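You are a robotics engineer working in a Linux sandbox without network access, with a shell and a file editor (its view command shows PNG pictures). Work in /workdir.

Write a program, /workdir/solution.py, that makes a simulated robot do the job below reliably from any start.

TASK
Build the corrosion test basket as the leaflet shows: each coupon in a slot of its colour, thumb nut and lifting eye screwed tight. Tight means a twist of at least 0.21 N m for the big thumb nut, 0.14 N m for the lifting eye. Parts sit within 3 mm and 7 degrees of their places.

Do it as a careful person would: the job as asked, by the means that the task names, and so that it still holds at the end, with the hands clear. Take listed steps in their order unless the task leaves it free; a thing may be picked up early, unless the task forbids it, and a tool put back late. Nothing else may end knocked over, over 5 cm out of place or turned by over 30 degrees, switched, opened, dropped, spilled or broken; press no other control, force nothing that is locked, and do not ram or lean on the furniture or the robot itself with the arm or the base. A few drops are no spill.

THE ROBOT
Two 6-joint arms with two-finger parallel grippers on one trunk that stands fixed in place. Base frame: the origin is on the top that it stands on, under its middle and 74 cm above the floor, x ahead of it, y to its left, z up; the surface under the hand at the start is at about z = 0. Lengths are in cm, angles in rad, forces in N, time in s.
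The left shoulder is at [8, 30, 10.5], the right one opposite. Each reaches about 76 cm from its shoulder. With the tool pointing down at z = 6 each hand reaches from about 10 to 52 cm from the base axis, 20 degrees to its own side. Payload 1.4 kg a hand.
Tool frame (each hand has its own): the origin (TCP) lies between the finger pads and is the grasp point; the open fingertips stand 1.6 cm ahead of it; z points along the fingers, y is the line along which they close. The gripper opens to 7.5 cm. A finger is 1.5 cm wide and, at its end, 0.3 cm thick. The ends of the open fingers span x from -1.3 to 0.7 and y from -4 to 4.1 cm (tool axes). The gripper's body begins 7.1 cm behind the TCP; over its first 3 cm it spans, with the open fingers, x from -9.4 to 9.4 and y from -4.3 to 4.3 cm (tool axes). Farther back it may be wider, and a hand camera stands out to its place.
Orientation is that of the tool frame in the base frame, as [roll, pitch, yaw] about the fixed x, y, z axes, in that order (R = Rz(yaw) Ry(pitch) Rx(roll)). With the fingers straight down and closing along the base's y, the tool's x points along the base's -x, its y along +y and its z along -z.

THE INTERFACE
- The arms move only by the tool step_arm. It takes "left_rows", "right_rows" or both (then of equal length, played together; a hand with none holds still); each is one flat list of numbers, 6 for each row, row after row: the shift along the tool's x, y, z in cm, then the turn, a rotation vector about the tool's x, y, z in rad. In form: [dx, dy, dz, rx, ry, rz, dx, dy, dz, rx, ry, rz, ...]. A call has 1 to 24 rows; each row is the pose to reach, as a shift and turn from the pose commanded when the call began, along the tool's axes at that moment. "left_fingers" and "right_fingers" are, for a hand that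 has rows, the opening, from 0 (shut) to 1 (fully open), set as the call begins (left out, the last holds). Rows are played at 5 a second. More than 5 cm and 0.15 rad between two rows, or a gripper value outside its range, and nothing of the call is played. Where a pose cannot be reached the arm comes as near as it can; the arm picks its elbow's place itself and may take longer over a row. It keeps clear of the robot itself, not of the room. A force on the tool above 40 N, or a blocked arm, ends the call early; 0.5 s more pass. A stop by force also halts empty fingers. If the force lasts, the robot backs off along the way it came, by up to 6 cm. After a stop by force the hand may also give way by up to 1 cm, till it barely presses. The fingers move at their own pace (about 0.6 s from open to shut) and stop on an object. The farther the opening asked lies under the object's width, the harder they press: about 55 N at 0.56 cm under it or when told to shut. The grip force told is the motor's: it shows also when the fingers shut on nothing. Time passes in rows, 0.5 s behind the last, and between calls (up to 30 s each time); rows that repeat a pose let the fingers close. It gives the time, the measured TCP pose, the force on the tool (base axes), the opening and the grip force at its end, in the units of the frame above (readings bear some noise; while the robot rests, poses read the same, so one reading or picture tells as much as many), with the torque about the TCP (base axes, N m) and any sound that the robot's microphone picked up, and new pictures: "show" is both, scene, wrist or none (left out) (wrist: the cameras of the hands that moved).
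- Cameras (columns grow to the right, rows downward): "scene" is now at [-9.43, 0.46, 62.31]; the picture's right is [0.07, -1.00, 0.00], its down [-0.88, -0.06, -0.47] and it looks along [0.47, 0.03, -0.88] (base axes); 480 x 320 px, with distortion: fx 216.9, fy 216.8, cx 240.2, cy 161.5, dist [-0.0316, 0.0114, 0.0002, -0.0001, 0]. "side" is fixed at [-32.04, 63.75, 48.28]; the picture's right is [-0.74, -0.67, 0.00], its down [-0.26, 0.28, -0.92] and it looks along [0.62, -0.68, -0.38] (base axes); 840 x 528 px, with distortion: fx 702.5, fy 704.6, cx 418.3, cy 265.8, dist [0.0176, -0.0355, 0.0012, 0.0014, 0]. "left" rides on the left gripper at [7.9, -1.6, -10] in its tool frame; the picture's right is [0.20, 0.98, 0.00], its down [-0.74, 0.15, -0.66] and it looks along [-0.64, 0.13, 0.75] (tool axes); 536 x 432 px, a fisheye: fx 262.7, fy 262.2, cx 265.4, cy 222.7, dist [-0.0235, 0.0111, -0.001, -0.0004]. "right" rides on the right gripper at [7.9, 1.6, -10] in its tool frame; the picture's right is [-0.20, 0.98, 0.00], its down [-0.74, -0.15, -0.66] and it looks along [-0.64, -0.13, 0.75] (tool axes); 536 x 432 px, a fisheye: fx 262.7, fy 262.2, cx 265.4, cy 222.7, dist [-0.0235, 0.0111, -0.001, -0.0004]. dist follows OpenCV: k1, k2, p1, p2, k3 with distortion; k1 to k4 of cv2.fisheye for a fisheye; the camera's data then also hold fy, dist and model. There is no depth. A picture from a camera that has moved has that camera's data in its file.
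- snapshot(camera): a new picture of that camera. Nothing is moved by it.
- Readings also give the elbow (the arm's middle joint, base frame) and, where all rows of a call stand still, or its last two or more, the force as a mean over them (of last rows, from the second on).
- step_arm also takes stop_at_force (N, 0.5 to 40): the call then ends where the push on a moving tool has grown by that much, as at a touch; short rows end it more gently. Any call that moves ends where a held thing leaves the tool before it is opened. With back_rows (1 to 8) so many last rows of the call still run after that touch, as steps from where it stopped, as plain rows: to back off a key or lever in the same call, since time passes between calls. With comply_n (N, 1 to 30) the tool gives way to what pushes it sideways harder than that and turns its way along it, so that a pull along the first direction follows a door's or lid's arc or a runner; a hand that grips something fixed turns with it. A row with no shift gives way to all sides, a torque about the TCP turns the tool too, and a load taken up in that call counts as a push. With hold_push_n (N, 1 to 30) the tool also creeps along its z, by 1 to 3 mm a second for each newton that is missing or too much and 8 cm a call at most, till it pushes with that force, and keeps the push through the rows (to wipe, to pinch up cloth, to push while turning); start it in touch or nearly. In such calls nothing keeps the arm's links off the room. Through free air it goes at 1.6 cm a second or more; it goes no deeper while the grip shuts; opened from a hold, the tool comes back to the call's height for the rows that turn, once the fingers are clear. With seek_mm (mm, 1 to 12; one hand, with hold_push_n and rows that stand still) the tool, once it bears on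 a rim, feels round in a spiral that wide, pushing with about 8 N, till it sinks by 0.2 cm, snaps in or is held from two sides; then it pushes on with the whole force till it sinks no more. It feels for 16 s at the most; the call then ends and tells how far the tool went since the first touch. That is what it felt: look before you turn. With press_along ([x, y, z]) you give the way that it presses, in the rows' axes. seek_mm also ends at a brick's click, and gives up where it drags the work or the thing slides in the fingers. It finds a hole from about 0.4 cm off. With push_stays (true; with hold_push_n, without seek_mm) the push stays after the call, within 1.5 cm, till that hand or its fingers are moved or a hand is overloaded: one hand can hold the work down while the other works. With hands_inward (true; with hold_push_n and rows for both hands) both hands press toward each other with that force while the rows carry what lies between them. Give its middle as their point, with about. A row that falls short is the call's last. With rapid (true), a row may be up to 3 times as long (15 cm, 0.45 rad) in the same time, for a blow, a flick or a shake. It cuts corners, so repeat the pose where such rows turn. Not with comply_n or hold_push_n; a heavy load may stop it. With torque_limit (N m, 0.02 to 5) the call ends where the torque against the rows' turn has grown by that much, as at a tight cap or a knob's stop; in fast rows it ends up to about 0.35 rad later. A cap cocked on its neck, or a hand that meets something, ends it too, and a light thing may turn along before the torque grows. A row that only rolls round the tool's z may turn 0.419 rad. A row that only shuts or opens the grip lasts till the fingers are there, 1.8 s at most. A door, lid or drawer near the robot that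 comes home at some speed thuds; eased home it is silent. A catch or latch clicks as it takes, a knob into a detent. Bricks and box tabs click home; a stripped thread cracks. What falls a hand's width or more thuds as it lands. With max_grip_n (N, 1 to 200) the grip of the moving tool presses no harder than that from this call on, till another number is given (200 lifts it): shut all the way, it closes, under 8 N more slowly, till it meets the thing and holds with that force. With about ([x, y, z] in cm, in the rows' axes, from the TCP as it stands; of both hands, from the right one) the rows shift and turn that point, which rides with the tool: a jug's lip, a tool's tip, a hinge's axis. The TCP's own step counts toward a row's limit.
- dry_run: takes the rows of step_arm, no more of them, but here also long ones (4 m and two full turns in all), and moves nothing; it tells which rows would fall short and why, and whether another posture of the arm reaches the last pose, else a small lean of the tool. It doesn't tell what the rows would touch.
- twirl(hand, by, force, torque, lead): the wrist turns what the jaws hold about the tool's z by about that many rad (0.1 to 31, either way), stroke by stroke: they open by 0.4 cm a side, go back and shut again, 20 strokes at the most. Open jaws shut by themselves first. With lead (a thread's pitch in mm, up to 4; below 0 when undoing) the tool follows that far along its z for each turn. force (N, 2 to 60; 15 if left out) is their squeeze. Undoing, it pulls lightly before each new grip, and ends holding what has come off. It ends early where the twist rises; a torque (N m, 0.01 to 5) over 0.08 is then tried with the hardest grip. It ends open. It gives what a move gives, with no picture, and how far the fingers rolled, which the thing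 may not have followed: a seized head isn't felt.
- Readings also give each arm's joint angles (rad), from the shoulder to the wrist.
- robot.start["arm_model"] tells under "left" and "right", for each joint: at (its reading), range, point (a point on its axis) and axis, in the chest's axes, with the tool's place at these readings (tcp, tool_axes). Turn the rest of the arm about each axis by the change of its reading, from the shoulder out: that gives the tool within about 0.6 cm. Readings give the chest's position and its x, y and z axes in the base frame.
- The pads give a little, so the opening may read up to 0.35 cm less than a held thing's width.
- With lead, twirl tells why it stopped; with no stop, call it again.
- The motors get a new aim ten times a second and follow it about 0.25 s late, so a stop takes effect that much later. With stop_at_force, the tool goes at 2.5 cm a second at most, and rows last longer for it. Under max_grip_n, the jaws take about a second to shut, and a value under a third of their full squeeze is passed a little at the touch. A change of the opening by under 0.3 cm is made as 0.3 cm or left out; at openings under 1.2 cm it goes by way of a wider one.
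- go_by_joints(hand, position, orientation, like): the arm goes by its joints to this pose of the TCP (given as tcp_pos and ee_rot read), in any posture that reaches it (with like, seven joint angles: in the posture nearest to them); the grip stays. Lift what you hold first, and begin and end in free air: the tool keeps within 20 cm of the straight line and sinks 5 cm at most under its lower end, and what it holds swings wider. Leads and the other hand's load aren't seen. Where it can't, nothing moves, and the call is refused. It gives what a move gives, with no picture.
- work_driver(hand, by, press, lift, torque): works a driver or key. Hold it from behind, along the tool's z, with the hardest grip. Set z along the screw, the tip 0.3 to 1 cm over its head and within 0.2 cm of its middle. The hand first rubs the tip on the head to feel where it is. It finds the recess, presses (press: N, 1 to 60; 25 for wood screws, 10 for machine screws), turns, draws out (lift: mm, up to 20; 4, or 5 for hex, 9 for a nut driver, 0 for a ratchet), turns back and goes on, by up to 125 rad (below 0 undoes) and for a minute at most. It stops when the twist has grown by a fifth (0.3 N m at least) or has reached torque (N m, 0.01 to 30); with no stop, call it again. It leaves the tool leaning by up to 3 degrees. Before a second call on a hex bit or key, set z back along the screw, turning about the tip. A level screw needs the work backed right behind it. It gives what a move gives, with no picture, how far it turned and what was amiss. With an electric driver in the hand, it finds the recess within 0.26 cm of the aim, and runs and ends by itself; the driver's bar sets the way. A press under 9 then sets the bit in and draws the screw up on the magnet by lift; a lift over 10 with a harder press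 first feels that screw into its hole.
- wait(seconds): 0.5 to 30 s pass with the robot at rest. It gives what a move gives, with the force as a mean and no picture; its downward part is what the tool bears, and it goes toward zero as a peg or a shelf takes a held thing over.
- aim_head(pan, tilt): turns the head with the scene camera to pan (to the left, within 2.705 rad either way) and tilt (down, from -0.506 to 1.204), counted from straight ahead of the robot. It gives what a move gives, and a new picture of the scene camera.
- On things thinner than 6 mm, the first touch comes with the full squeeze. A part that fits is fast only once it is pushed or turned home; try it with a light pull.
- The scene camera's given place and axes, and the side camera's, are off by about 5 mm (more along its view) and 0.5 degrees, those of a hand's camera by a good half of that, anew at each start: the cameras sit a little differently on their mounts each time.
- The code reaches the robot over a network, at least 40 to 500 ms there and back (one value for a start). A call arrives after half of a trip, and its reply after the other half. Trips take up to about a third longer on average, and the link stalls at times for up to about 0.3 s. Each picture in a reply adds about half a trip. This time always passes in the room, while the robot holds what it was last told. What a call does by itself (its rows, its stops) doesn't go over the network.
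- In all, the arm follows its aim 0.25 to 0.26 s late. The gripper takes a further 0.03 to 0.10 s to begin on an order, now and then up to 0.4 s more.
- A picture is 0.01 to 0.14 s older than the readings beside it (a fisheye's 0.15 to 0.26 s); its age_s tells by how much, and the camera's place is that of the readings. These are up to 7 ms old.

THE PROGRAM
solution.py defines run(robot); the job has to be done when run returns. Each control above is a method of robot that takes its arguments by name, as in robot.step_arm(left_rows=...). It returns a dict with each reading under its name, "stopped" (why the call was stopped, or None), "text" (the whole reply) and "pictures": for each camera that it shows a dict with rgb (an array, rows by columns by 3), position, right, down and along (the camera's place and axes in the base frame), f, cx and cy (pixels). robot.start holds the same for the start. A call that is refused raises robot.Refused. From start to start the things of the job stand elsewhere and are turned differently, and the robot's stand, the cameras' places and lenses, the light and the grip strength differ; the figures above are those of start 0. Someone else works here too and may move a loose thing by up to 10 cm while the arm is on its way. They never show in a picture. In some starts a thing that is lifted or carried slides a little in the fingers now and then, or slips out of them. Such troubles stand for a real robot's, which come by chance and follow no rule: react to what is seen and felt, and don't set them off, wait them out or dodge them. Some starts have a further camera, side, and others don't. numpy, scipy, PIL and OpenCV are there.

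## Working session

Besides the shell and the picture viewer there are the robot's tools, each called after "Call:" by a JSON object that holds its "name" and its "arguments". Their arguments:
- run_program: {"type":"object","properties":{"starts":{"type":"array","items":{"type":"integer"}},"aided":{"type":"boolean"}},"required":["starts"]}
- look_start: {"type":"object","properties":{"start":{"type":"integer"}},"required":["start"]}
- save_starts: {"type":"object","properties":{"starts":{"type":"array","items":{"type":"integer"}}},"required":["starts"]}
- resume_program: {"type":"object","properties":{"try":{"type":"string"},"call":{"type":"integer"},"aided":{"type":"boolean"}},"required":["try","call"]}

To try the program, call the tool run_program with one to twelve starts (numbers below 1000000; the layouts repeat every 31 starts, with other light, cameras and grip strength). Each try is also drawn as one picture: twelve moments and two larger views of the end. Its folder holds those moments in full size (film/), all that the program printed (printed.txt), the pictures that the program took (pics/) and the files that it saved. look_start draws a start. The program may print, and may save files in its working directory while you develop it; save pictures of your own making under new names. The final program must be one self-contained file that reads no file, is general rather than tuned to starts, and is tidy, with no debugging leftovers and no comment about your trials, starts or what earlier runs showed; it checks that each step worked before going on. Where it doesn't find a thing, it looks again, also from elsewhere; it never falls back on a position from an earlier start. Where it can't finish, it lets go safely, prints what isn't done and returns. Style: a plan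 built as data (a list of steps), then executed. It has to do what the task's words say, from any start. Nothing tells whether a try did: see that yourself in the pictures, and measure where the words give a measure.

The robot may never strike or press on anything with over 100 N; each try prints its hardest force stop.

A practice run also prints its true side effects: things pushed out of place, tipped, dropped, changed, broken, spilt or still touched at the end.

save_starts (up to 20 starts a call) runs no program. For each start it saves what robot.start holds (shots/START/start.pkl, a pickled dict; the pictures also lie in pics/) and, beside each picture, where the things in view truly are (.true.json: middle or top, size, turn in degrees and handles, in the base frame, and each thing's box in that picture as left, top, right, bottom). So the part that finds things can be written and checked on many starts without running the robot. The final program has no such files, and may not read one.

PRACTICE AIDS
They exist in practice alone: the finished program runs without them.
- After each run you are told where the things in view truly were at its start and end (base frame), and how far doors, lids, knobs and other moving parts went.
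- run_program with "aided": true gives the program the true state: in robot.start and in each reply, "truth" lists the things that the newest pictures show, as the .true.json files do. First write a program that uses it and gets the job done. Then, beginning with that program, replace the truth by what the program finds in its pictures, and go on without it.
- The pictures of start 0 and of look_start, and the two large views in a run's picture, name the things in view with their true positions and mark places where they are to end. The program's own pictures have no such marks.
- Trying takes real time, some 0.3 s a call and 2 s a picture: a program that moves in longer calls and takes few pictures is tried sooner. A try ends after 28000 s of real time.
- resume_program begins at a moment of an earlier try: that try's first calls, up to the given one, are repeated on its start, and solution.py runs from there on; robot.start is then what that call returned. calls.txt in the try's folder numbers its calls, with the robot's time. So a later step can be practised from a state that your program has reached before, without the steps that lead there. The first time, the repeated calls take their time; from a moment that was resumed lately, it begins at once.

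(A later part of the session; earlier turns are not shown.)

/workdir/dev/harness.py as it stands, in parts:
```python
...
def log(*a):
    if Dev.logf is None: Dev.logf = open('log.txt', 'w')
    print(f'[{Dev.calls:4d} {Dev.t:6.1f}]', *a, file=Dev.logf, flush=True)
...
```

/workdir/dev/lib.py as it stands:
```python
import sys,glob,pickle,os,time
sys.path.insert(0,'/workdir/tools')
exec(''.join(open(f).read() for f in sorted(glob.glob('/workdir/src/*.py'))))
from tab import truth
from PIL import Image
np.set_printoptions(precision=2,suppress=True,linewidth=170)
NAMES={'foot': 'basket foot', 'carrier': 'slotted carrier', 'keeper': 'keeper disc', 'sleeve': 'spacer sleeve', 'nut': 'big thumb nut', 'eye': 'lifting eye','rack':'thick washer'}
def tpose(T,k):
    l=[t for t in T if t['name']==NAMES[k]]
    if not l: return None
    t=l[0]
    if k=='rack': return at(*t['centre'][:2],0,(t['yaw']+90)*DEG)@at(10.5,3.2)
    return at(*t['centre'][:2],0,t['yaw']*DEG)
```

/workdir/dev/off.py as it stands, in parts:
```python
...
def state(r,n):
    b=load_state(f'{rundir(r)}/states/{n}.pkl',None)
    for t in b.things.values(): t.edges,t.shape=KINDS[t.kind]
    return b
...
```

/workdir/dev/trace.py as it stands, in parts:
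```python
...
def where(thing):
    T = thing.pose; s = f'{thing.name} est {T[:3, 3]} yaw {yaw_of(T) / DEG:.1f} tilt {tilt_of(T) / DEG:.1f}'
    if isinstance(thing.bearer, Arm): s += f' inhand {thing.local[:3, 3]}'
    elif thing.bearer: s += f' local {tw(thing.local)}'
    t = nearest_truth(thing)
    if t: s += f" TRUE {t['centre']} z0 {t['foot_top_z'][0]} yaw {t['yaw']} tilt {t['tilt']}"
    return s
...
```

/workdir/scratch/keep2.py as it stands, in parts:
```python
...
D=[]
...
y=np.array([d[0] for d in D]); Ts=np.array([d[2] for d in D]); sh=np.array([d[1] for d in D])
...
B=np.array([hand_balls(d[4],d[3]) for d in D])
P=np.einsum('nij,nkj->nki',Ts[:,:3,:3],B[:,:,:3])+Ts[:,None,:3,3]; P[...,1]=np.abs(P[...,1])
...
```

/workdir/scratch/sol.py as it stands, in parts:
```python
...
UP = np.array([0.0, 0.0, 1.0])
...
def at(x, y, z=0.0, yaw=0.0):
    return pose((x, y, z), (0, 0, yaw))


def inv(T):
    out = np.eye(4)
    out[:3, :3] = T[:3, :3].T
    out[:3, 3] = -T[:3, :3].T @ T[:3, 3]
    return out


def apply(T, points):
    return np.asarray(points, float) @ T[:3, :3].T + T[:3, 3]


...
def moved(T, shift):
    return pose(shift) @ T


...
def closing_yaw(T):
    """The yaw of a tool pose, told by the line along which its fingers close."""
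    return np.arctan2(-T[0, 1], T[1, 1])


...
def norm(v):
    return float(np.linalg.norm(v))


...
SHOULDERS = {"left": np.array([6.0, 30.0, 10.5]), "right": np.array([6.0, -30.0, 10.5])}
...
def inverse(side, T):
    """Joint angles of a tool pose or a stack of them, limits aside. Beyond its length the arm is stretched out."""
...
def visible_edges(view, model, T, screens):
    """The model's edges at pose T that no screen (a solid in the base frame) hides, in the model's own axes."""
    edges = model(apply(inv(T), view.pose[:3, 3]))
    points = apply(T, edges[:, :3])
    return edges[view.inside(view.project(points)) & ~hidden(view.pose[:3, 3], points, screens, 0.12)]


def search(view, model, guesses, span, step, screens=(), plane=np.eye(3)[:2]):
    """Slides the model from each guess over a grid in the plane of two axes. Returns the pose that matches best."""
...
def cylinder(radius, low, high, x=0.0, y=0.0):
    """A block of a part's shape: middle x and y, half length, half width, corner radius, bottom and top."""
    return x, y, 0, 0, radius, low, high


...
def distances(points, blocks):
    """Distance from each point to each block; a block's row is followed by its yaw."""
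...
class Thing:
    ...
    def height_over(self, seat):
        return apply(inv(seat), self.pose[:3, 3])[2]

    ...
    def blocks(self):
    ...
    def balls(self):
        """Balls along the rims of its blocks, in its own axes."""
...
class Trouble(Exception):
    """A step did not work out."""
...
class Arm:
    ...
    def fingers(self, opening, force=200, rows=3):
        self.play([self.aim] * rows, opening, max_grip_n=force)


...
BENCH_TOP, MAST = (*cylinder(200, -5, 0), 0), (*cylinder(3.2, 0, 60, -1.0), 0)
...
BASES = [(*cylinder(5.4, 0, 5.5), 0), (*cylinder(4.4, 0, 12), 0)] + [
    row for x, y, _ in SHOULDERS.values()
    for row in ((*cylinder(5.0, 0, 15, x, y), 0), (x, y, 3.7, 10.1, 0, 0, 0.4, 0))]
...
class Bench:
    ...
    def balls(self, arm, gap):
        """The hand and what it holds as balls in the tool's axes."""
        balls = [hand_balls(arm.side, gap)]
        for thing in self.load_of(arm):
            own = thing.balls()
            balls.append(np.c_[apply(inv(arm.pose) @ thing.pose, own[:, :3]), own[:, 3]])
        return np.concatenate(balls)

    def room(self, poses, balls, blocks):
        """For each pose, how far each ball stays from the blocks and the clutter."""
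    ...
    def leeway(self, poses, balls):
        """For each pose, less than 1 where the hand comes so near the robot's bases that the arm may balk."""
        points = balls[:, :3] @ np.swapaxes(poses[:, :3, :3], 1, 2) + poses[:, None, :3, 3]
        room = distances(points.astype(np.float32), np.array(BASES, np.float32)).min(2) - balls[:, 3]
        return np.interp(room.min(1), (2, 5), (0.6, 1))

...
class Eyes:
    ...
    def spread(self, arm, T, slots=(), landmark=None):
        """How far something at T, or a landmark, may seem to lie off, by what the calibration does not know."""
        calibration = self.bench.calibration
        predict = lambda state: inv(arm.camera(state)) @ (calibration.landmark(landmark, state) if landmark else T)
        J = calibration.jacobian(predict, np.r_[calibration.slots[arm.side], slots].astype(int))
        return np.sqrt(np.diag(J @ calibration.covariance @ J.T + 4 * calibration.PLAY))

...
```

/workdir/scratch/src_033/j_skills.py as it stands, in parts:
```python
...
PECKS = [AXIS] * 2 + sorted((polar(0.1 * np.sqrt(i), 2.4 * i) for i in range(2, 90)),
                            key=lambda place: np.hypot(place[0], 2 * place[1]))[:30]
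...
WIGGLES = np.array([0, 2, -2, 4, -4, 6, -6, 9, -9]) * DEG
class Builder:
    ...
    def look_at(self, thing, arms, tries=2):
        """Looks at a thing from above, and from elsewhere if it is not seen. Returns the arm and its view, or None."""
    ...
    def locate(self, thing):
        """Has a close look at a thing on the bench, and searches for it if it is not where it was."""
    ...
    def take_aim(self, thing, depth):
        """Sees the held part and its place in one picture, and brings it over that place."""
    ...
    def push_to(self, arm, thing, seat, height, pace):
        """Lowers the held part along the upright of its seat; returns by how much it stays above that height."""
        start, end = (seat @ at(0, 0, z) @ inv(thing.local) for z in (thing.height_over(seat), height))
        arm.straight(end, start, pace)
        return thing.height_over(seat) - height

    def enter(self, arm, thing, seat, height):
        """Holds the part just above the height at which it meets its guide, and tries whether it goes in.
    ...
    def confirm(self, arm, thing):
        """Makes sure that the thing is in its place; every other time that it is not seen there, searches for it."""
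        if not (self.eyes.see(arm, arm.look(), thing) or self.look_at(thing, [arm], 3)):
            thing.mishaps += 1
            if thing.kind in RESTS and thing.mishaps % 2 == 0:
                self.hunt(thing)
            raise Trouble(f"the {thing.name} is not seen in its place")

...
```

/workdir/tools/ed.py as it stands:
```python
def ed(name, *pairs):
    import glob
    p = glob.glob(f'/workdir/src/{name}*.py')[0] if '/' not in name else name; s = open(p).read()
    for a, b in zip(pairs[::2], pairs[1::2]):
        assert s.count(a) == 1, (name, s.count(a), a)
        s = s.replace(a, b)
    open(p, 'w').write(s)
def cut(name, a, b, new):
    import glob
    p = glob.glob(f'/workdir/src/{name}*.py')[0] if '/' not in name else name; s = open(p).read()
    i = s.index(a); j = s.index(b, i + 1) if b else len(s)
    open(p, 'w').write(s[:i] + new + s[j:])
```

```bash
cd /workdir; cat > scratch/keep3.py <<'E'
exec(open('scratch/keep2.py').read().split('def score')[0])
def loss(s): return np.mean(np.logaddexp(0,np.where(y,s,-s)/0.3))
def box(P,a,L,h,x0): return np.linalg.norm(np.maximum(np.stack([np.abs(P[...,0]-x0)-a,np.abs(P[...,1]-30)-L,P[...,2]-h],-1),0),axis=-1)
def cyl(P,r,h,x0): return np.hypot(np.maximum(np.hypot(P[...,0]-x0,P[...,1]-30)-r,0),np.maximum(P[...,2]-h,0))
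def sc(p):
    a,L,h,x0,m,r,h2,m2=p
    return (np.minimum(box(P,a,L,h,x0)-m,cyl(P,r,h2,6)-m2)-B[...,3]).min(1)
for p0 in ([3.7,10,3,6,1.5,4,12,1.5],[3.7,10,6,6,1,4,15,1]):
    r=minimize(lambda p:loss(sc(p)),p0,method='Nelder-Mead',options=dict(maxiter=1500)); s=sc(r.x)
    print(r.x.round(2),r.fun,'miss',(y&(s>0)).sum(),'false',(~y&(s<0)).sum())
np.set_printoptions(precision=1,suppress=True,linewidth=200)
for i in np.argsort(-s*y)[:25]:
    d=D[i]; q=inverse(d[4],d[2]); print(d[4],d[3],round(s[i],1),'short',sh[i],Ts[i][:3,3],'z',Ts[i][:3,2],'x',Ts[i][:3,0],'q',q)
print()
for i in np.argsort(s*~y)[:12]:
    d=D[i]; q=inverse(d[4],d[2]); print(d[4],d[3],round(s[i],1),'short',sh[i],Ts[i][:3,3],'z',Ts[i][:3,2],'x',Ts[i][:3,0],'q',q)
E
python3 scratch/keep3.py
```

```text
2455 130
[ 0.26  7.6   2.12  6.06  4.63 -9.87  7.02 16.39] 0.07981881911312169 miss 38 false 18
[ 0.26  7.6   2.11  6.06  4.63 -9.89  7.01 16.41] 0.0798188560233551 miss 38 false 18
right 3.8 9.2 short 0.6 [5.6 5.4 2.3] z [-0.1  0.  -1. ] x [-1.   0.2  0.1] q [ 1.4  0.4  1.8  0.9  0.1 -1.6]
right 3.8 7.5 short 2.1 [ 4.4 -8.6  6.7] z [ 0.5  0.2 -0.8] x [-0.8 -0.3 -0.5] q [ 1.9 -0.2  2.3  1.1 -0.6 -1.5]
right 3.8 5.3 short 2.6 [  5.6 -10.4   5.3] z [ 0.6  0.1 -0.8] x [-0.8 -0.1 -0.6] q [ 1.9 -0.2  2.3  1.2 -0.6 -1.9]
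left 7.5 0.8 short 1.3 [18.6 34.5  2.7] z [ 0.1  0.3 -1. ] x [-0.2 -0.9 -0.3] q [ 0.3 -0.6  2.6  1.   0.3  1. ]
right 3.8 0.7 short 0.5 [ 17.5 -30.2   4.7] z [ 0.  -0.1 -1. ] x [-0.1  1.  -0.2] q [-0.2 -0.6  2.5  1.2 -0.1 -1.3]
right 3.8 0.6 short 2.1 [ 16.  -31.8   2.4] z [-0.4  0.1 -0.9] x [-0.9  0.3  0.4] q [-0.2  0.   2.4  1.1  0.  -0. ]
left 7.5 0.6 short 2.1 [17.9 35.6  4.2] z [-0.   0.1 -1. ] x [ 0.2 -1.  -0.1] q [ 0.6 -0.5  2.5  1.1  0.1  1.2]
left 7.5 0.5 short 0.6 [13.8 19.9  6.8] z [ 0.2  0.3 -0.9] x [0.5 0.8 0.3] q [-1.4 -0.2  2.3  1.3  0.2 -0.7]
left 7.5 0.5 short 0.4 [ 12.1 -20.1   6.4] z [-0.3 -0.4 -0.9] x [ 0.5  0.7 -0.5] q [-1.4  0.7  1.1  0.9 -0.4 -0.7]
left 7.5 0.5 short 0.5 [12.  16.4  3.9] z [ 0.4  0.1 -0.9] x [-0.9 -0.1 -0.4] q [-1.4 -0.5  2.5  1.1  0.4  1.5]
right 3.8 0.4 short 0.5 [ 13.1 -38.9   6.4] z [-0.1 -0.4 -0.9] x [ 0.2  0.9 -0.4] q [-0.7 -0.8  2.5  1.2 -0.3 -1. ]
right 3.8 0.4 short 1.1 [ 16.3 -26.1   4.9] z [-0.1  0.3 -1. ] x [ 0.4 -0.9 -0.3] q [ 0.3 -0.6  2.5  1.3  0.3  1.7]
left 7.5 0.4 short 2.8 [18.7 26.1  1.6] z [ 0.1  0.2 -1. ] x [-0.3 -0.9 -0.3] q [-0.3 -0.5  2.6  1.   0.3  1.5]
left 7.5 0.3 short 0.5 [15.8 16.2  2.3] z [ 0.  -0.1 -1. ] x [-0.6  0.8 -0.1] q [-1.  -0.2  2.4  0.9  0.   0. ]
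left 7.5 0.3 short 0.8 [21.3 17.1  5. ] z [ 0.3 -0.2 -0.9] x [-0.7  0.6 -0.4] q [-0.7 -0.4  2.5  0.7 -0.  -0. ]
right 3.8 0.3 short 1.9 [ 11.1 -21.8   8. ] z [-0.1  0.2 -1. ] x [ 0.4 -0.9 -0.2] q [ 1.1 -0.7  2.4  1.3  0.1  0.9]
left 7.5 0.3 short 0.4 [17.7 22.1  6.7] z [ 0. -0. -1.] x [-0.5  0.8 -0. ] q [-0.7 -0.4  2.3  1.1 -0.  -0.3]
right 3.8 0.3 short 1.4 [ 16.6 -27.9   5.6] z [-0.   0.1 -1. ] x [ 0.1 -1.  -0.1] q [ 0.4 -0.7  2.5  1.2  0.1  1.2]
left 7.5 0.3 short 1.4 [2.5 9.9 6.4] z [-0.3 -0.5 -0.8] x [ 0.4  0.7 -0.6] q [-1.6 -0.7  2.6  0.7 -0.4 -0.5]
right 3.8 0.2 short 0.4 [  6.4 -16.7   6.6] z [ 0.5  0.2 -0.9] x [-0.8 -0.3 -0.5] q [ 1.9 -0.6  2.5  1.3 -0.5 -1.6]
right 3.8 0.2 short 2.3 [ 17.5 -31.5   4.5] z [ 0.1 -0.3 -0.9] x [-0.4  0.9 -0.3] q [-0.  -0.7  2.6  1.1 -0.3 -1.1]
right 3.8 0.2 short 2.1 [ 15.5 -22.4   5.4] z [-0.1  0.5 -0.8] x [ 0.1 -0.8 -0.6] q [ 0.2 -0.7  2.6  1.2  0.6  1.5]
right 3.8 0.2 short 2.2 [ 11.8 -10.2   3.8] z [-0.   0.5 -0.9] x [ 0.1 -0.9 -0.5] q [ 1.2 -0.5  2.6  0.6  0.2  0.4]
left 7.5 0.2 short 2.1 [17.1 22.9  5.5] z [ 0.4  0.3 -0.9] x [-0.6 -0.6 -0.5] q [-0.9 -0.5  2.5  1.3  0.5  1.7]
left 7.5 0.1 short 0.6 [  3.1 -15.9   6.3] z [ 0.6 -0.2 -0.8] x [-0.8  0.2 -0.6] q [-1.8  0.7  1.1  1.2  0.7  1.5]

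left 7.5 -1.4 short 0.0 [  9.5 -14.1   2.6] z [-0. -0. -1.] x [ 0.6  0.8 -0. ] q [-1.5  0.8  1.   1.2 -0.  -0.6]
left 7.5 -0.8 short 0.0 [  9.5 -14.1   5.6] z [-0. -0. -1.] x [ 0.6  0.8 -0. ] q [-1.5  0.8  0.9  1.4 -0.  -0.6]
left 7.5 -0.5 short 0.0 [ 3.4 15.   6. ] z [ 0.1 -0.5 -0.9] x [-0.2  0.9 -0.5] q [-1.9 -0.8  2.6  0.9  0.2  0.4]
right 3.8 -0.5 short 0.0 [ 19.1 -32.4   2.8] z [ 0.3 -0.6 -0.7] x [-0.4  0.6 -0.7] q [ 0.5 -0.7  2.7  1.1 -0.8 -1.6]
left 7.5 -0.5 short 0.0 [ 5.1 15.1  4.2] z [-0.2  0.2 -1. ] x [-0.6  0.7  0.3] q [-1.3 -0.   2.3  1.2 -0.1  0.5]
left 7.5 -0.5 short 0.0 [ 19.8 -14.8   2.2] z [ 0.3  0.1 -1. ] x [0.9 0.2 0.3] q [-1.5  0.9  1.   1.3  0.3 -1.4]
right 3.8 -0.4 short 0.0 [ 5.4 19.3  7.7] z [ 0.6  0.3 -0.7] x [-0.6 -0.4 -0.7] q [ 1.7  0.7  1.2  1.  -0.7 -1.1]
left 7.5 -0.4 short 0.0 [14.9 20.   6.6] z [ 0.4 -0.2 -0.9] x [-0.8  0.4 -0.5] q [-1.  -0.9  2.6  1.   0.3  0.5]
left 7.5 -0.4 short 0.0 [  8.4 -10.1   1.6] z [ 0.  0. -1.] x [0.7 0.7 0. ] q [-1.6  0.7  1.3  1.2  0.  -0.8]
right 3.8 -0.3 short 0.0 [  5.3 -13.9   2.2] z [ 0.2  0.5 -0.9] x [-0.3 -0.8 -0.5] q [ 1.8 -0.8  2.7  0.7 -0.3 -0.5]
right 3.8 -0.3 short 0.0 [ 12.4 -10.8   2.1] z [ 0.2  0.4 -0.9] x [-0.5 -0.8 -0.5] q [ 1.3 -0.5  2.6  0.5 -0.1 -0.3]
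right 3.8 -0.2 short 0.0 [ 10.  -16.9   4.6] z [-0.5  0.1 -0.9] x [-0.9  0.1  0.5] q [ 0.6 -0.   2.4  1.2  0.3 -0.7]
```

```bash
cd /workdir; cat dev/p1.py; grep -n "def distances" -A16 src/*.py | cut -d- -f3- ; grep -n "def cylinder" -A4 src/*.py| cut -d- -f3-; grep -n "BASES" src/*.py; cat dev/off.py | head -60; nproc
```

```text
exec(open('/workdir/dev/lib.py').read())
class R: pass
def world(s):
    r=R(); r.start=pickle.load(open(f'/workdir/shots/{s}/start.pkl','rb')); b=Bench(r); T=truth(s)
    for k in LOOKS:
        P=tpose(T,k)
        b.add(k,at_rest(k,P)[0])
    S=Survey(View(r.start['pictures']['scene'])); S.explain(b.obstacles()[len(BASES)+2:],2.5)
    taken=S.mask(0.,'white')&(MAP[...,0]>42)&(np.abs(MAP[...,1])<24)
    taken=cv2.morphologyEx(taken.astype(np.uint8),cv2.MORPH_OPEN,disc(1.3)); b.clutter=CELL*cv2.distanceTransform(1-taken,cv2.DIST_L2,5)
    return b
def desc(g,T):
    if not g.merit: return '-'
    G=T@g.hold; q=inverse(g.arm.side,G); lean=np.arcsin(-G[2,0])/DEG
    return f'{g.arm.side[0]}{g.merit:.1f}({lean:.0f})'
if __name__=='__main__':
  for s in map(int,sys.argv[1:]):
    b=world(s); P=Planner(b); steps=PLAN[3:]; t0=time.time(); foot=b.things['foot']
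    g,c=P.station(steps); pre=''
    while c>20 and len(pre)<60 and (cl:=P.clearing(steps)): cl[0].local=cl[1].goal; pre+=f'clear {cl[0].name} to {cl[1].goal[:2,3]} '; g,c=P.station(steps)
    out=pre+f'{s} t{time.time()-t0:.0f} cost {c:.1f} {foot.pose[:2,3]} '
    if g: foot.local=g.goal; out+=f'-> {g.goal[:2,3]} {desc(g,g.goal)} '
    for st in steps:
        t=b.things[st.part]; goal=b.things[st.on].pose@st.seat
        if st.action=='screw': g=P.stroke(t,goal); out+=' scr:'+desc(g,goal); t.local=st.seat; continue
        G=lambda: Goal(goal,b.things[st.on],st.depth+.8); g=P.choose(t,G()); out+=' '+t.kind[:2]+':'
        for _ in range(3):
            if g.merit and g.bearer is not b.things[st.on]:
                out+='via'+desc(g,t.pose)
                if g.bearer: t.local,t.bearer=inv(g.bearer.pose)@g.goal,g.bearer
                else: b.add(t.name,g.goal)
                g=P.choose(t,G())
        out+=desc(g,g.goal); t.local,t.bearer=st.seat,b.things[st.on]
    print(out,flush=True)
src/e1_parts.py:205:def distances(points, blocks):
    """Distance from each point to each block; a block's row is followed by its yaw."""
    x, y, half_x, half_y, radius, low, high, yaw = blocks.T
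    dx, dy, z = points[..., 0, None] - x, points[..., 1, None] - y, points[..., 2, None]
    u, v = np.abs(dx * np.cos(yaw) + dy * np.sin(yaw)) - half_x, np.abs(dy * np.cos(yaw) - dx * np.sin(yaw)) - half_y
    level = np.hypot(np.maximum(u, 0), np.maximum(v, 0)) + np.minimum(np.maximum(u, v), 0) - radius
    upright = np.maximum(low - z, z - high)
    return np.hypot(np.maximum(level, 0), np.maximum(upright, 0)) + np.minimum(np.maximum(level, upright), 0)


class Thing:
    """A part or the rack. Its pose is kept relative to what bears it: another thing, a hand, or the bench (None).

    posture is the way it rests on the bench: its pose relative to the place under its middle.
    origin and target, each a relative pose and a bearer, tell where a hand took it and is to put it."""

    def __init__(self, name, kind, local, bearer=None):
src/e1_parts.py:151:def cylinder(radius, low, high, x=0.0, y=0.0):
    """A block of a part's shape: middle x and y, half length, half width, corner radius, bottom and top."""
    return x, y, 0, 0, radius, low, high


src/g_bench.py:10:BASES = [(*cylinder(5.4, 0, 5.5), 0), (*cylinder(4.4, 0, 12), 0)] + [
src/g_bench.py:58:        return np.array([BENCH_TOP, MAST] + BASES + parked + [row for thing in standing for row in thing.blocks()])
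src/g_bench.py:85:        room = distances(points.astype(np.float32), np.array(BASES, np.float32)).min(2) - balls[:, 3]
src/i_sight.py:19:        survey.explain(BASES + [UPPER_ARMS[side] for side, other in self.bench.arms.items() if other.parked])
src/j_skills.py:50:        self.backdrop.explain(BASES + [row for thing in self.things.values() for row in thing.blocks()])
# offline replay of saved sightings: exec this, then see_case(run, n)
import sys,glob,os
os.environ['OFFLINE']='1'
exec(''.join(open(f).read() for f in sorted(glob.glob('/workdir/src/*.py'))+['/workdir/dev/harness.py','/workdir/dev/trace.py']))
os.makedirs('/workdir/runs/000_off',exist_ok=True); os.chdir('/workdir/runs/000_off'); Dev.logf=sys.stdout
def rundir(r): return sorted(glob.glob(f'/workdir/runs/*{r}'))[-1]
def case(r,n):
    eyes,arm,view,thing,Dev.truth=load_state(f'{rundir(r)}/sees/{n}.pkl',None)
    for t in eyes.bench.things.values(): t.edges,t.shape=KINDS[t.kind]
    for a in eyes.bench.arms.values(): a.__dict__.setdefault('shunned',[])
    return eyes,arm,view,thing
def state(r,n):
    b=load_state(f'{rundir(r)}/states/{n}.pkl',None)
    for t in b.things.values(): t.edges,t.shape=KINDS[t.kind]
    return b
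if __name__=='__main__' and len(sys.argv)>2 and sys.argv[0].endswith('off.py'):
    for n in sys.argv[2:]:
        eyes,arm,view,thing=case(sys.argv[1],n); eyes.see(arm,view,thing)
2
```

```bash
cd /workdir; cat > scratch/keep4.py <<'E'
exec(open('scratch/keep2.py').read().split('def score')[0])
for r1,h1,L,r2,h2,r3,h3 in ((6,16,7.6,4.2,4,2.6,5.9),(6,16,7.6,4.0,4.5,0,0),(6,16,8,3.7,5,0,0),(5.8,16,8,3.5,5,0,0),(6.3,16,8,3.7,5,0,0)):
    K=np.array([(6,30,0,0,r1,0,h1,0),(6,30,0,L,r2,0,h2,0),(6,30,0,L,r3,0,h3,0),(0,0,0,0,5.4,0,5.5,0),(0,0,0,0,4.4,0,12,0)])
    s=(distances(P,K).min(-1)-B[...,3]).min(1)
    print((r1,h1,L,r2,h2),' '.join(f"{lo:g}:{int(y[k].sum())}/{k.sum()}" for lo in np.arange(-2,3,.4).round(1) for k in [(s>=lo)&(s<lo+.4)] if k.any()))
E
python3 scratch/keep4.py
```

```text
2455 130
(6, 16, 7.6, 4.2, 4) -2:1/1 -1.6:3/5 -1.2:16/27 -0.8:29/59 -0.4:37/83 -0:20/121 0.4:12/161 0.8:9/178 1.2:2/165 1.6:0/202 2:1/214 2.4:0/198 2.8:0/172
(6, 16, 7.6, 4.0, 4.5) -1.6:2/4 -1.2:9/20 -0.8:29/59 -0.4:33/77 -0:29/125 0.4:15/161 0.8:10/179 1.2:2/163 1.6:0/211 2:1/215 2.4:0/194 2.8:0/184
(6, 16, 8, 3.7, 5) -2:2/2 -1.6:2/4 -1.2:11/22 -0.8:36/66 -0.4:33/76 -0:27/130 0.4:12/157 0.8:4/176 1.2:2/174 1.6:0/209 2:1/210 2.4:0/194 2.8:0/180
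(5.8, 16, 8, 3.5, 5) -2:1/1 -1.6:1/2 -1.2:8/11 -0.8:29/62 -0.4:32/55 -0:34/133 0.4:17/146 0.8:5/175 1.2:2/171 1.6:0/190 2:1/238 2.4:0/184 2.8:0/206
(6.3, 16, 8, 3.7, 5) -2:2/2 -1.6:5/13 -1.2:23/53 -0.8:34/63 -0.4:28/82 -0:22/143 0.4:12/170 0.8:2/156 1.2:1/199 1.6:0/213 2:1/191 2.4:0/188 2.8:0/152
```

```bash
cd /workdir; cat > scratch/spr.py <<'E'
exec(open('/workdir/dev/off.py').read().split("if __name__")[0])
import re
for r in sorted(glob.glob('/workdir/runs/03[23]_start*')):
    L=open(r+'/log.txt',errors='replace').read()
    m=re.search(r'STATE (\d+) 2 stand',L)
    if not m: continue
    b=state(r.split('/')[-1],m.group(1)); c=b.bench.calibration
    print(r[-12:],*[f"{a.side[0]}: "+' '.join(f"{b.eyes.spread(a,None,c.slots[n],n)[:2].max():.2f}" for n in c.LANDMARKS) for a in b.arms])
E
python3 scratch/spr.py; grep -a "sight_" runs/03[23]_start*/log.txt | wc -l
```

```text
032_start116 l: 0.37 0.36 0.42 0.49 r: 0.31 0.37 0.30 0.21
032_start117 l: 0.28 0.25 0.28 0.35 r: 1.97 2.23 1.86 1.72
032_start119 l: 0.34 0.21 0.23 0.27 r: 0.31 0.30 0.26 0.20
032_start120 l: 0.24 0.24 0.24 0.20 r: 2.57 2.61 3.15 2.02
032_start121 l: 0.24 0.27 0.24 0.20 r: 2.16 2.81 2.94 2.13
032_start123 l: 0.31 0.30 0.27 0.34 r: 0.22 0.25 0.26 0.19
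032_start124 l: 0.34 0.31 0.29 0.44 r: 0.28 0.32 0.31 0.20
032_start125 l: 1.01 0.44 0.41 1.06 r: 0.28 1.26 1.70 0.20
032_start126 l: 0.20 0.22 0.22 0.20 r: 2.52 3.15 3.03 2.02
032_start127 l: 0.46 0.41 0.38 0.47 r: 0.24 0.29 0.34 0.21
032_start128 l: 0.42 0.36 0.38 0.51 r: 0.26 0.31 0.30 0.20
033_start115 l: 0.45 0.48 0.42 0.61 r: 0.33 0.34 0.39 0.21
033_start119 l: 0.43 0.28 0.31 0.40 r: 0.25 0.30 0.27 0.20
033_start120 l: 0.25 0.26 0.25 2.15 r: 2.57 2.63 3.16 2.75
033_start128 l: 1.12 0.85 0.75 1.36 r: 0.22 0.27 0.23 0.19
033_start129 l: 0.24 0.25 0.24 0.20 r: 2.43 2.55 3.37 2.16
033_start130 l: 0.36 0.34 0.35 0.51 r: 0.32 0.36 0.32 0.20
033_start131 l: 0.19 0.21 0.20 0.19 r: 2.19 2.45 2.75 2.07
033_start132 l: 0.20 0.21 0.20 2.14 r: 2.57 3.18 2.46 2.72
033_start133 l: 0.34 0.29 0.29 0.36 r: 0.26 0.30 0.30 0.21
033_start134 l: 0.31 0.28 0.35 0.39 r: 0.29 0.35 0.33 0.22
033_start135 l: 0.20 0.23 0.27 0.19 r: 2.33 2.43 2.85 2.07
033_start136 l: 0.43 0.36 0.41 0.55 r: 0.23 0.29 0.25 0.19
2331
```

```bash
cd /workdir; cat > scratch/e.py <<'E'
from ed import ed
ed('g_', '''MARGINS = (3.0''', '''# An arm balks where its hand comes within about 1 cm of these blocks.
KEEP_OFF = [row for x, y, _ in SHOULDERS.values()
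            for row in ((*cylinder(5.0, 0, 15, x, y), 0), (x, y, 0, 8, 2.7, 0, 4, 0))]
MARGINS = (3.0''',
'''        return np.array([BENCH_TOP, MAST] + BASES + parked + [row for thing in standing for row in thing.blocks()])''',
'''        fixed = [BENCH_TOP, MAST] + BASES + KEEP_OFF + parked
        return np.array(fixed + [row for thing in standing for row in thing.blocks()])''',
'''less than 1 where the hand comes so near the robot's bases that the arm may balk''','''less than 1 where the hand comes so near an arm's base that its arm may balk''',
'''np.array(BASES, np.float32)).min(2) - balls[:, 3]
        return np.interp(room.min(1), (2, 5), (0.6, 1))''','''np.array(KEEP_OFF, np.float32)).min(2) - balls[:, 3]
        return np.interp(room.min(1), (0, 1.5, 3.5), (0.1, 0.5, 1))''')
ed('h_', 'self.bench.leeway(tools[reached], balls[::3])', 'self.bench.leeway(tools[reached], balls)')
ed('f_', '''    def jacobian(self''', '''    def doubt(self, side):
        """Takes an arm's joint offsets to be as little known as at first."""
        slot = self.slots[side][:6]
        self.covariance[slot, slot] += self.ARM_SPREAD[:6] ** 2

    def jacobian(self''')
ed('i_', '''    def spread(self, arm, T, slots=(), landmark=None):
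        """How far something at T, or a landmark, may seem to lie off, by what the calibration does not know."""
        calibration = self.bench.calibration
''', '''    def spread(self, arm, T=None, landmark=None):
        """How far something at T, or a landmark, may seem to lie off, by what the calibration does not know."""
        calibration = self.bench.calibration
        slots = np.r_[calibration.slots[arm.side], calibration.slots.get(landmark, ())].astype(int)
''', '''        J = calibration.jacobian(predict, np.r_[calibration.slots[arm.side], slots].astype(int))
''', '''        J = calibration.jacobian(predict, slots)
''', 'self.spread(arm, None, calibration.slots[name], name)', 'self.spread(arm, landmark=name)',
'if in_passing and len(visible_edges(view, model, guesses[0], screens)) < 60:', 'if in_passing and (span > 2.5 or len(visible_edges(view, model, guesses[0], screens)) < 60):')
ed('j_', '''            coupons[slot].local = seat

''', '''            coupons[slot].local = seat
        for arm in sorted(self.arms, key=lambda arm: arm.parked):
            self.acquaint(arm)

    def acquaint(self, arm):
        """Has an arm look at the foot and the rack, if its calibration leaves their places open."""
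        for name in ("foot", "rack"):
            if self.eyes.spread(arm, landmark=name)[:2].max() > 0.9:
                self.look_at(self.things[name], [arm])

''', '''    def inspect(self''', '''    def seek(self, arm, thing):
        """Locates what an arm's camera has missed. If the other camera sees it unmoved, the arm calibrates again."""
        before = thing.middle
        if self.locate(thing)[0] is not arm and norm(thing.middle - before) < 1.0:
            self.bench.calibration.doubt(arm.side)
            self.acquaint(arm)

    def inspect(self''', '''            self.locate(thing.root)
            return
        change''', '''            self.seek(arm, thing.root)
            return
        change''', '''                self.locate(base.root)''', '''                self.seek(arm, base.root)''',
'''            self.locate(base)
''', '''            self.seek(arm, base)
''')
from ed import cut
cut('j_', '    def insert(self', '    def confirm(self', '''    def push_home(self, arm, thing, seat):
        """Whether the held part goes all the way down into its seat."""
        return self.push_to(arm, thing, seat, -0.45, 0.5) < 1.1

    def insert(self, thing, depth, catch=0.0):
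        """Lowers the held part into its place; where it does not go in at once, tries a little to each side.

        A part that meets the rim too early or too late has slid in the fingers."""
        arm, (seat, base), slid = thing.bearer, thing.target, False
        for attempt, peck in enumerate(PECKS):
            if attempt in (0, 1, 6, 18) or slid:
                self.take_aim(thing, depth)
            goal = moved(base.pose @ seat, apply(at(0, 0, 0, closing_yaw(arm.pose)), peck))
            entered = self.enter(arm, thing, goal, depth)
            if entered and depth > 3:
                return self.slide_down(arm, thing, goal, depth, catch)
            if entered and self.push_home(arm, thing, goal):
                return
            early = thing.height_over(goal) - depth
            slid = entered or 0.25 < early < 0.9
            if slid:
                thing.local = inv(arm.pose) @ moved(thing.pose, -early * UP)
            self.push_to(arm, thing, goal, depth + 0.8, 0.6)
        raise Trouble(f"the {thing.name} does not go into its place")

    def slide_down(self, arm, thing, seat, depth, catch):
        """Takes the held part down the rod. One that binds well down the rod slides home when the fingers ease."""
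        for height in np.arange(depth - 3.5, catch + 0.9, -2.5):
            short = self.push_to(arm, thing, seat, height, 0.8)
            if short > 1.0 and not catch and height + short < depth - 2.5:
                return
            if short > 1.0:
                raise Trouble(f"the {thing.name} sticks on the rod")
        if catch:
            seat = next((seat @ at(0, 0, 0, yaw) for yaw in WIGGLES
                         if self.enter(arm, thing, seat @ at(0, 0, 0, yaw), catch)), seat)
        if not self.push_home(arm, thing, seat) and (catch or thing.height_over(seat) > 1.05):
            raise Trouble(f"the {thing.name} does not go home")

''')
E
cat tools/ed.py; PYTHONPATH=tools python3 scratch/e.py; grep -n "def push_home" -B3 -A48 src/j_skills.py | tail -22; grep -n "spread(" src/*.py dev/*.py; cat dev/trace.py | head -70
```

```text
def ed(name, *pairs):
    import glob
    p = glob.glob(f'/workdir/src/{name}*.py')[0] if '/' not in name else name; s = open(p).read()
    for a, b in zip(pairs[::2], pairs[1::2]):
        assert s.count(a) == 1, (name, s.count(a), a)
        s = s.replace(a, b)
    open(p, 'w').write(s)
def cut(name, a, b, new):
    import glob
    p = glob.glob(f'/workdir/src/{name}*.py')[0] if '/' not in name else name; s = open(p).read()
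    i = s.index(a); j = s.index(b, i + 1) if b else len(s)
    open(p, 'w').write(s[:i] + new + s[j:])
323-        for height in np.arange(depth - 3.5, catch + 0.9, -2.5):
324-            short = self.push_to(arm, thing, seat, height, 0.8)
325-            if short > 1.0 and not catch and height + short < depth - 2.5:
326-                return
327-            if short > 1.0:
328-                raise Trouble(f"the {thing.name} sticks on the rod")
329-        if catch:
330-            seat = next((seat @ at(0, 0, 0, yaw) for yaw in WIGGLES
331-                         if self.enter(arm, thing, seat @ at(0, 0, 0, yaw), catch)), seat)
332-        if not self.push_home(arm, thing, seat) and (catch or thing.height_over(seat) > 1.05):
333-            raise Trouble(f"the {thing.name} does not go home")
334-
335-    def confirm(self, arm, thing):
336-        """Makes sure that the thing is in its place; every other time that it is not seen there, searches for it."""
337-        if not (self.eyes.see(arm, arm.look(), thing) or self.look_at(thing, [arm], 3)):
338-            thing.mishaps += 1
339-            if thing.kind in RESTS and thing.mishaps % 2 == 0:
340-                self.hunt(thing)
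341-            raise Trouble(f"the {thing.name} is not seen in its place")
342-
343-    def fit(self, step):
344-        """Puts a part in its place."""
src/i_sight.py:79:    def spread(self, arm, T=None, landmark=None):
src/i_sight.py:92:        spread = self.spread(arm, landmark=name)
src/i_sight.py:146:        spread = [1, 1, self.spread(arm, frame)[2], 0.005, 0.005, 0.2 if lying else 0.01]
src/j_skills.py:53:            if self.eyes.spread(arm, landmark=name)[:2].max() > 0.9:

# ---- tracing
def _desc(x):
    if isinstance(x, Thing): return x.name
    if isinstance(x, Arm): return x.side
    if isinstance(x, Step): return f'<{x.action} {x.part}>'
    if isinstance(x, Grip): return f'grip({x.merit:.1f} {x.arm.side if x.arm else None} w{x.handle.width if x.arm else 0} lean {np.arcsin(-x.hold[2, 0]) / DEG if x.arm else 0:.0f}/{180 - tilt_of(x.hold) / DEG if x.arm else 0:.0f} to {x.bearer.name if x.bearer else None})'
    if isinstance(x, np.ndarray): return str(x[:3, 3]) if x.shape == (4, 4) else str(x) if x.size < 8 else '..'
    if isinstance(x, (list, tuple)): return '[' + ','.join(_desc(y) for y in x[:4]) + ']'
    if isinstance(x, float): return f'{x:.2f}'
    if isinstance(x, (View, Survey)): return ''
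    return str(x)
Dev.depth = 0
def _trace(cls, name, after=None, enter=True):
    f = getattr(cls, name)
    def g(self, *a, **k):
        if enter: log('.' * Dev.depth + name, *[_desc(x) for x in a])
        Dev.depth += 1
        try: r = f(self, *a, **k)
        finally: Dev.depth -= 1
        if after: log('.' * Dev.depth + '=' + name, _desc(r), after(self, *a))
        return r
    setattr(cls, name, g)
def nearest_truth(thing):
    names = [TRUE_NAMES[thing.kind]] if thing.kind in TRUE_NAMES else ['guard rod'] if thing.kind == 'guard' else [c + ' coupon' for c in ('copper', 'brass', 'steel')] if thing.kind == 'coupon' else []
    l = [t for n in names for t in Dev.truth.get(n, [])]
    return min(l, key=lambda t: norm(np.array(t['centre']) - thing.middle)) if l else None
def where(thing):
    T = thing.pose; s = f'{thing.name} est {T[:3, 3]} yaw {yaw_of(T) / DEG:.1f} tilt {tilt_of(T) / DEG:.1f}'
    if isinstance(thing.bearer, Arm): s += f' inhand {thing.local[:3, 3]}'
    elif thing.bearer: s += f' local {tw(thing.local)}'
    t = nearest_truth(thing)
    if t: s += f" TRUE {t['centre']} z0 {t['foot_top_z'][0]} yaw {t['yaw']} tilt {t['tilt']}"
    return s
def armline(arm):
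    T = arm.pose
    return f'tcp {T[:3, 3]} lean {180 - tilt_of(T) / DEG:.0f} gap {arm.gap} F {arm.force} lag {np.round((arm.aim - arm.read) * 1000).astype(int)}'
for _n in ('survey', 'look_at', 'locate', 'review', 'fetch', 'take_aim', 'insert', 'put_down', 'hunt', 'fit', 'stand', 'screw', 'recover'): _trace(Builder, _n)
_trace(Builder, 'pick', lambda s, t, g: armline(g.arm))
_trace(Builder, 'inspect', lambda s, t, xy: where(t))
_trace(Silhouettes, 'find', lambda s, *a: '', False)
_trace(Builder, 'let_go')
_trace(Builder, 'push_to', lambda s, arm, t, seat, h, p: f'to {h:.2f} rel {tw(inv(seat) @ t.pose)} F {arm.force}', False)
_trace(Eyes, 'see', lambda s, arm, v, t: arm.side + ' ' + where(t), False)
_trace(Arm, 'settle', lambda s, T, p=AXIS, *a: f'miss {s.miss(T, p)} rot {tw(inv(T) @ s.pose)[3:]} droop {np.round(s.droop * 1000).astype(int)}', False)
_trace(Builder, 'enter', lambda s, arm, t, seat, h: f'{t.name} at {t.height_over(seat) - h:.2f}', False)
_trace(Arm, 'fingers', lambda s, *a: armline(s), False)
_trace(Bench, 'route', lambda s, arm, goal, *a: f'{arm.side} to {goal[:3, 3]} lean {180 - tilt_of(goal) / DEG:.0f}', False)
_trace(Builder, 'sweep', lambda s, arm, *a: armline(arm) + f' M {arm.torque[2]} tw {arm.twisting():.2f}', False)
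_trace(Planner, 'station', lambda s, *a: '', False)
_ti = Trouble.__init__
def _tinit(s, *a): _ti(s, *a); log('TROUBLE', *a)
Trouble.__init__ = _tinit
View.__getstate__ = lambda s: {**s.__dict__, 'rgb': cv2.imencode('.png', s.rgb.astype(np.uint8))[1]}
View.__setstate__ = lambda s, d: s.__dict__.update({**d, 'rgb': cv2.imdecode(d['rgb'], 1).astype(np.float32)})
_see = Eyes.see
def _see_saved(self, arm, view, thing):
    if sys._getframe(1).f_code.co_name != 'see' and not os.environ.get('OFFLINE'):
        os.makedirs('sees', exist_ok=True); c, self.bench.clutter = self.bench.clutter, None
        dump((self, arm, view, thing, Dev.truth), f'sees/{Dev.n + 1}.pkl'); self.bench.clutter = c
    return _see(self, arm, view, thing)
Eyes.see = _see_saved
```

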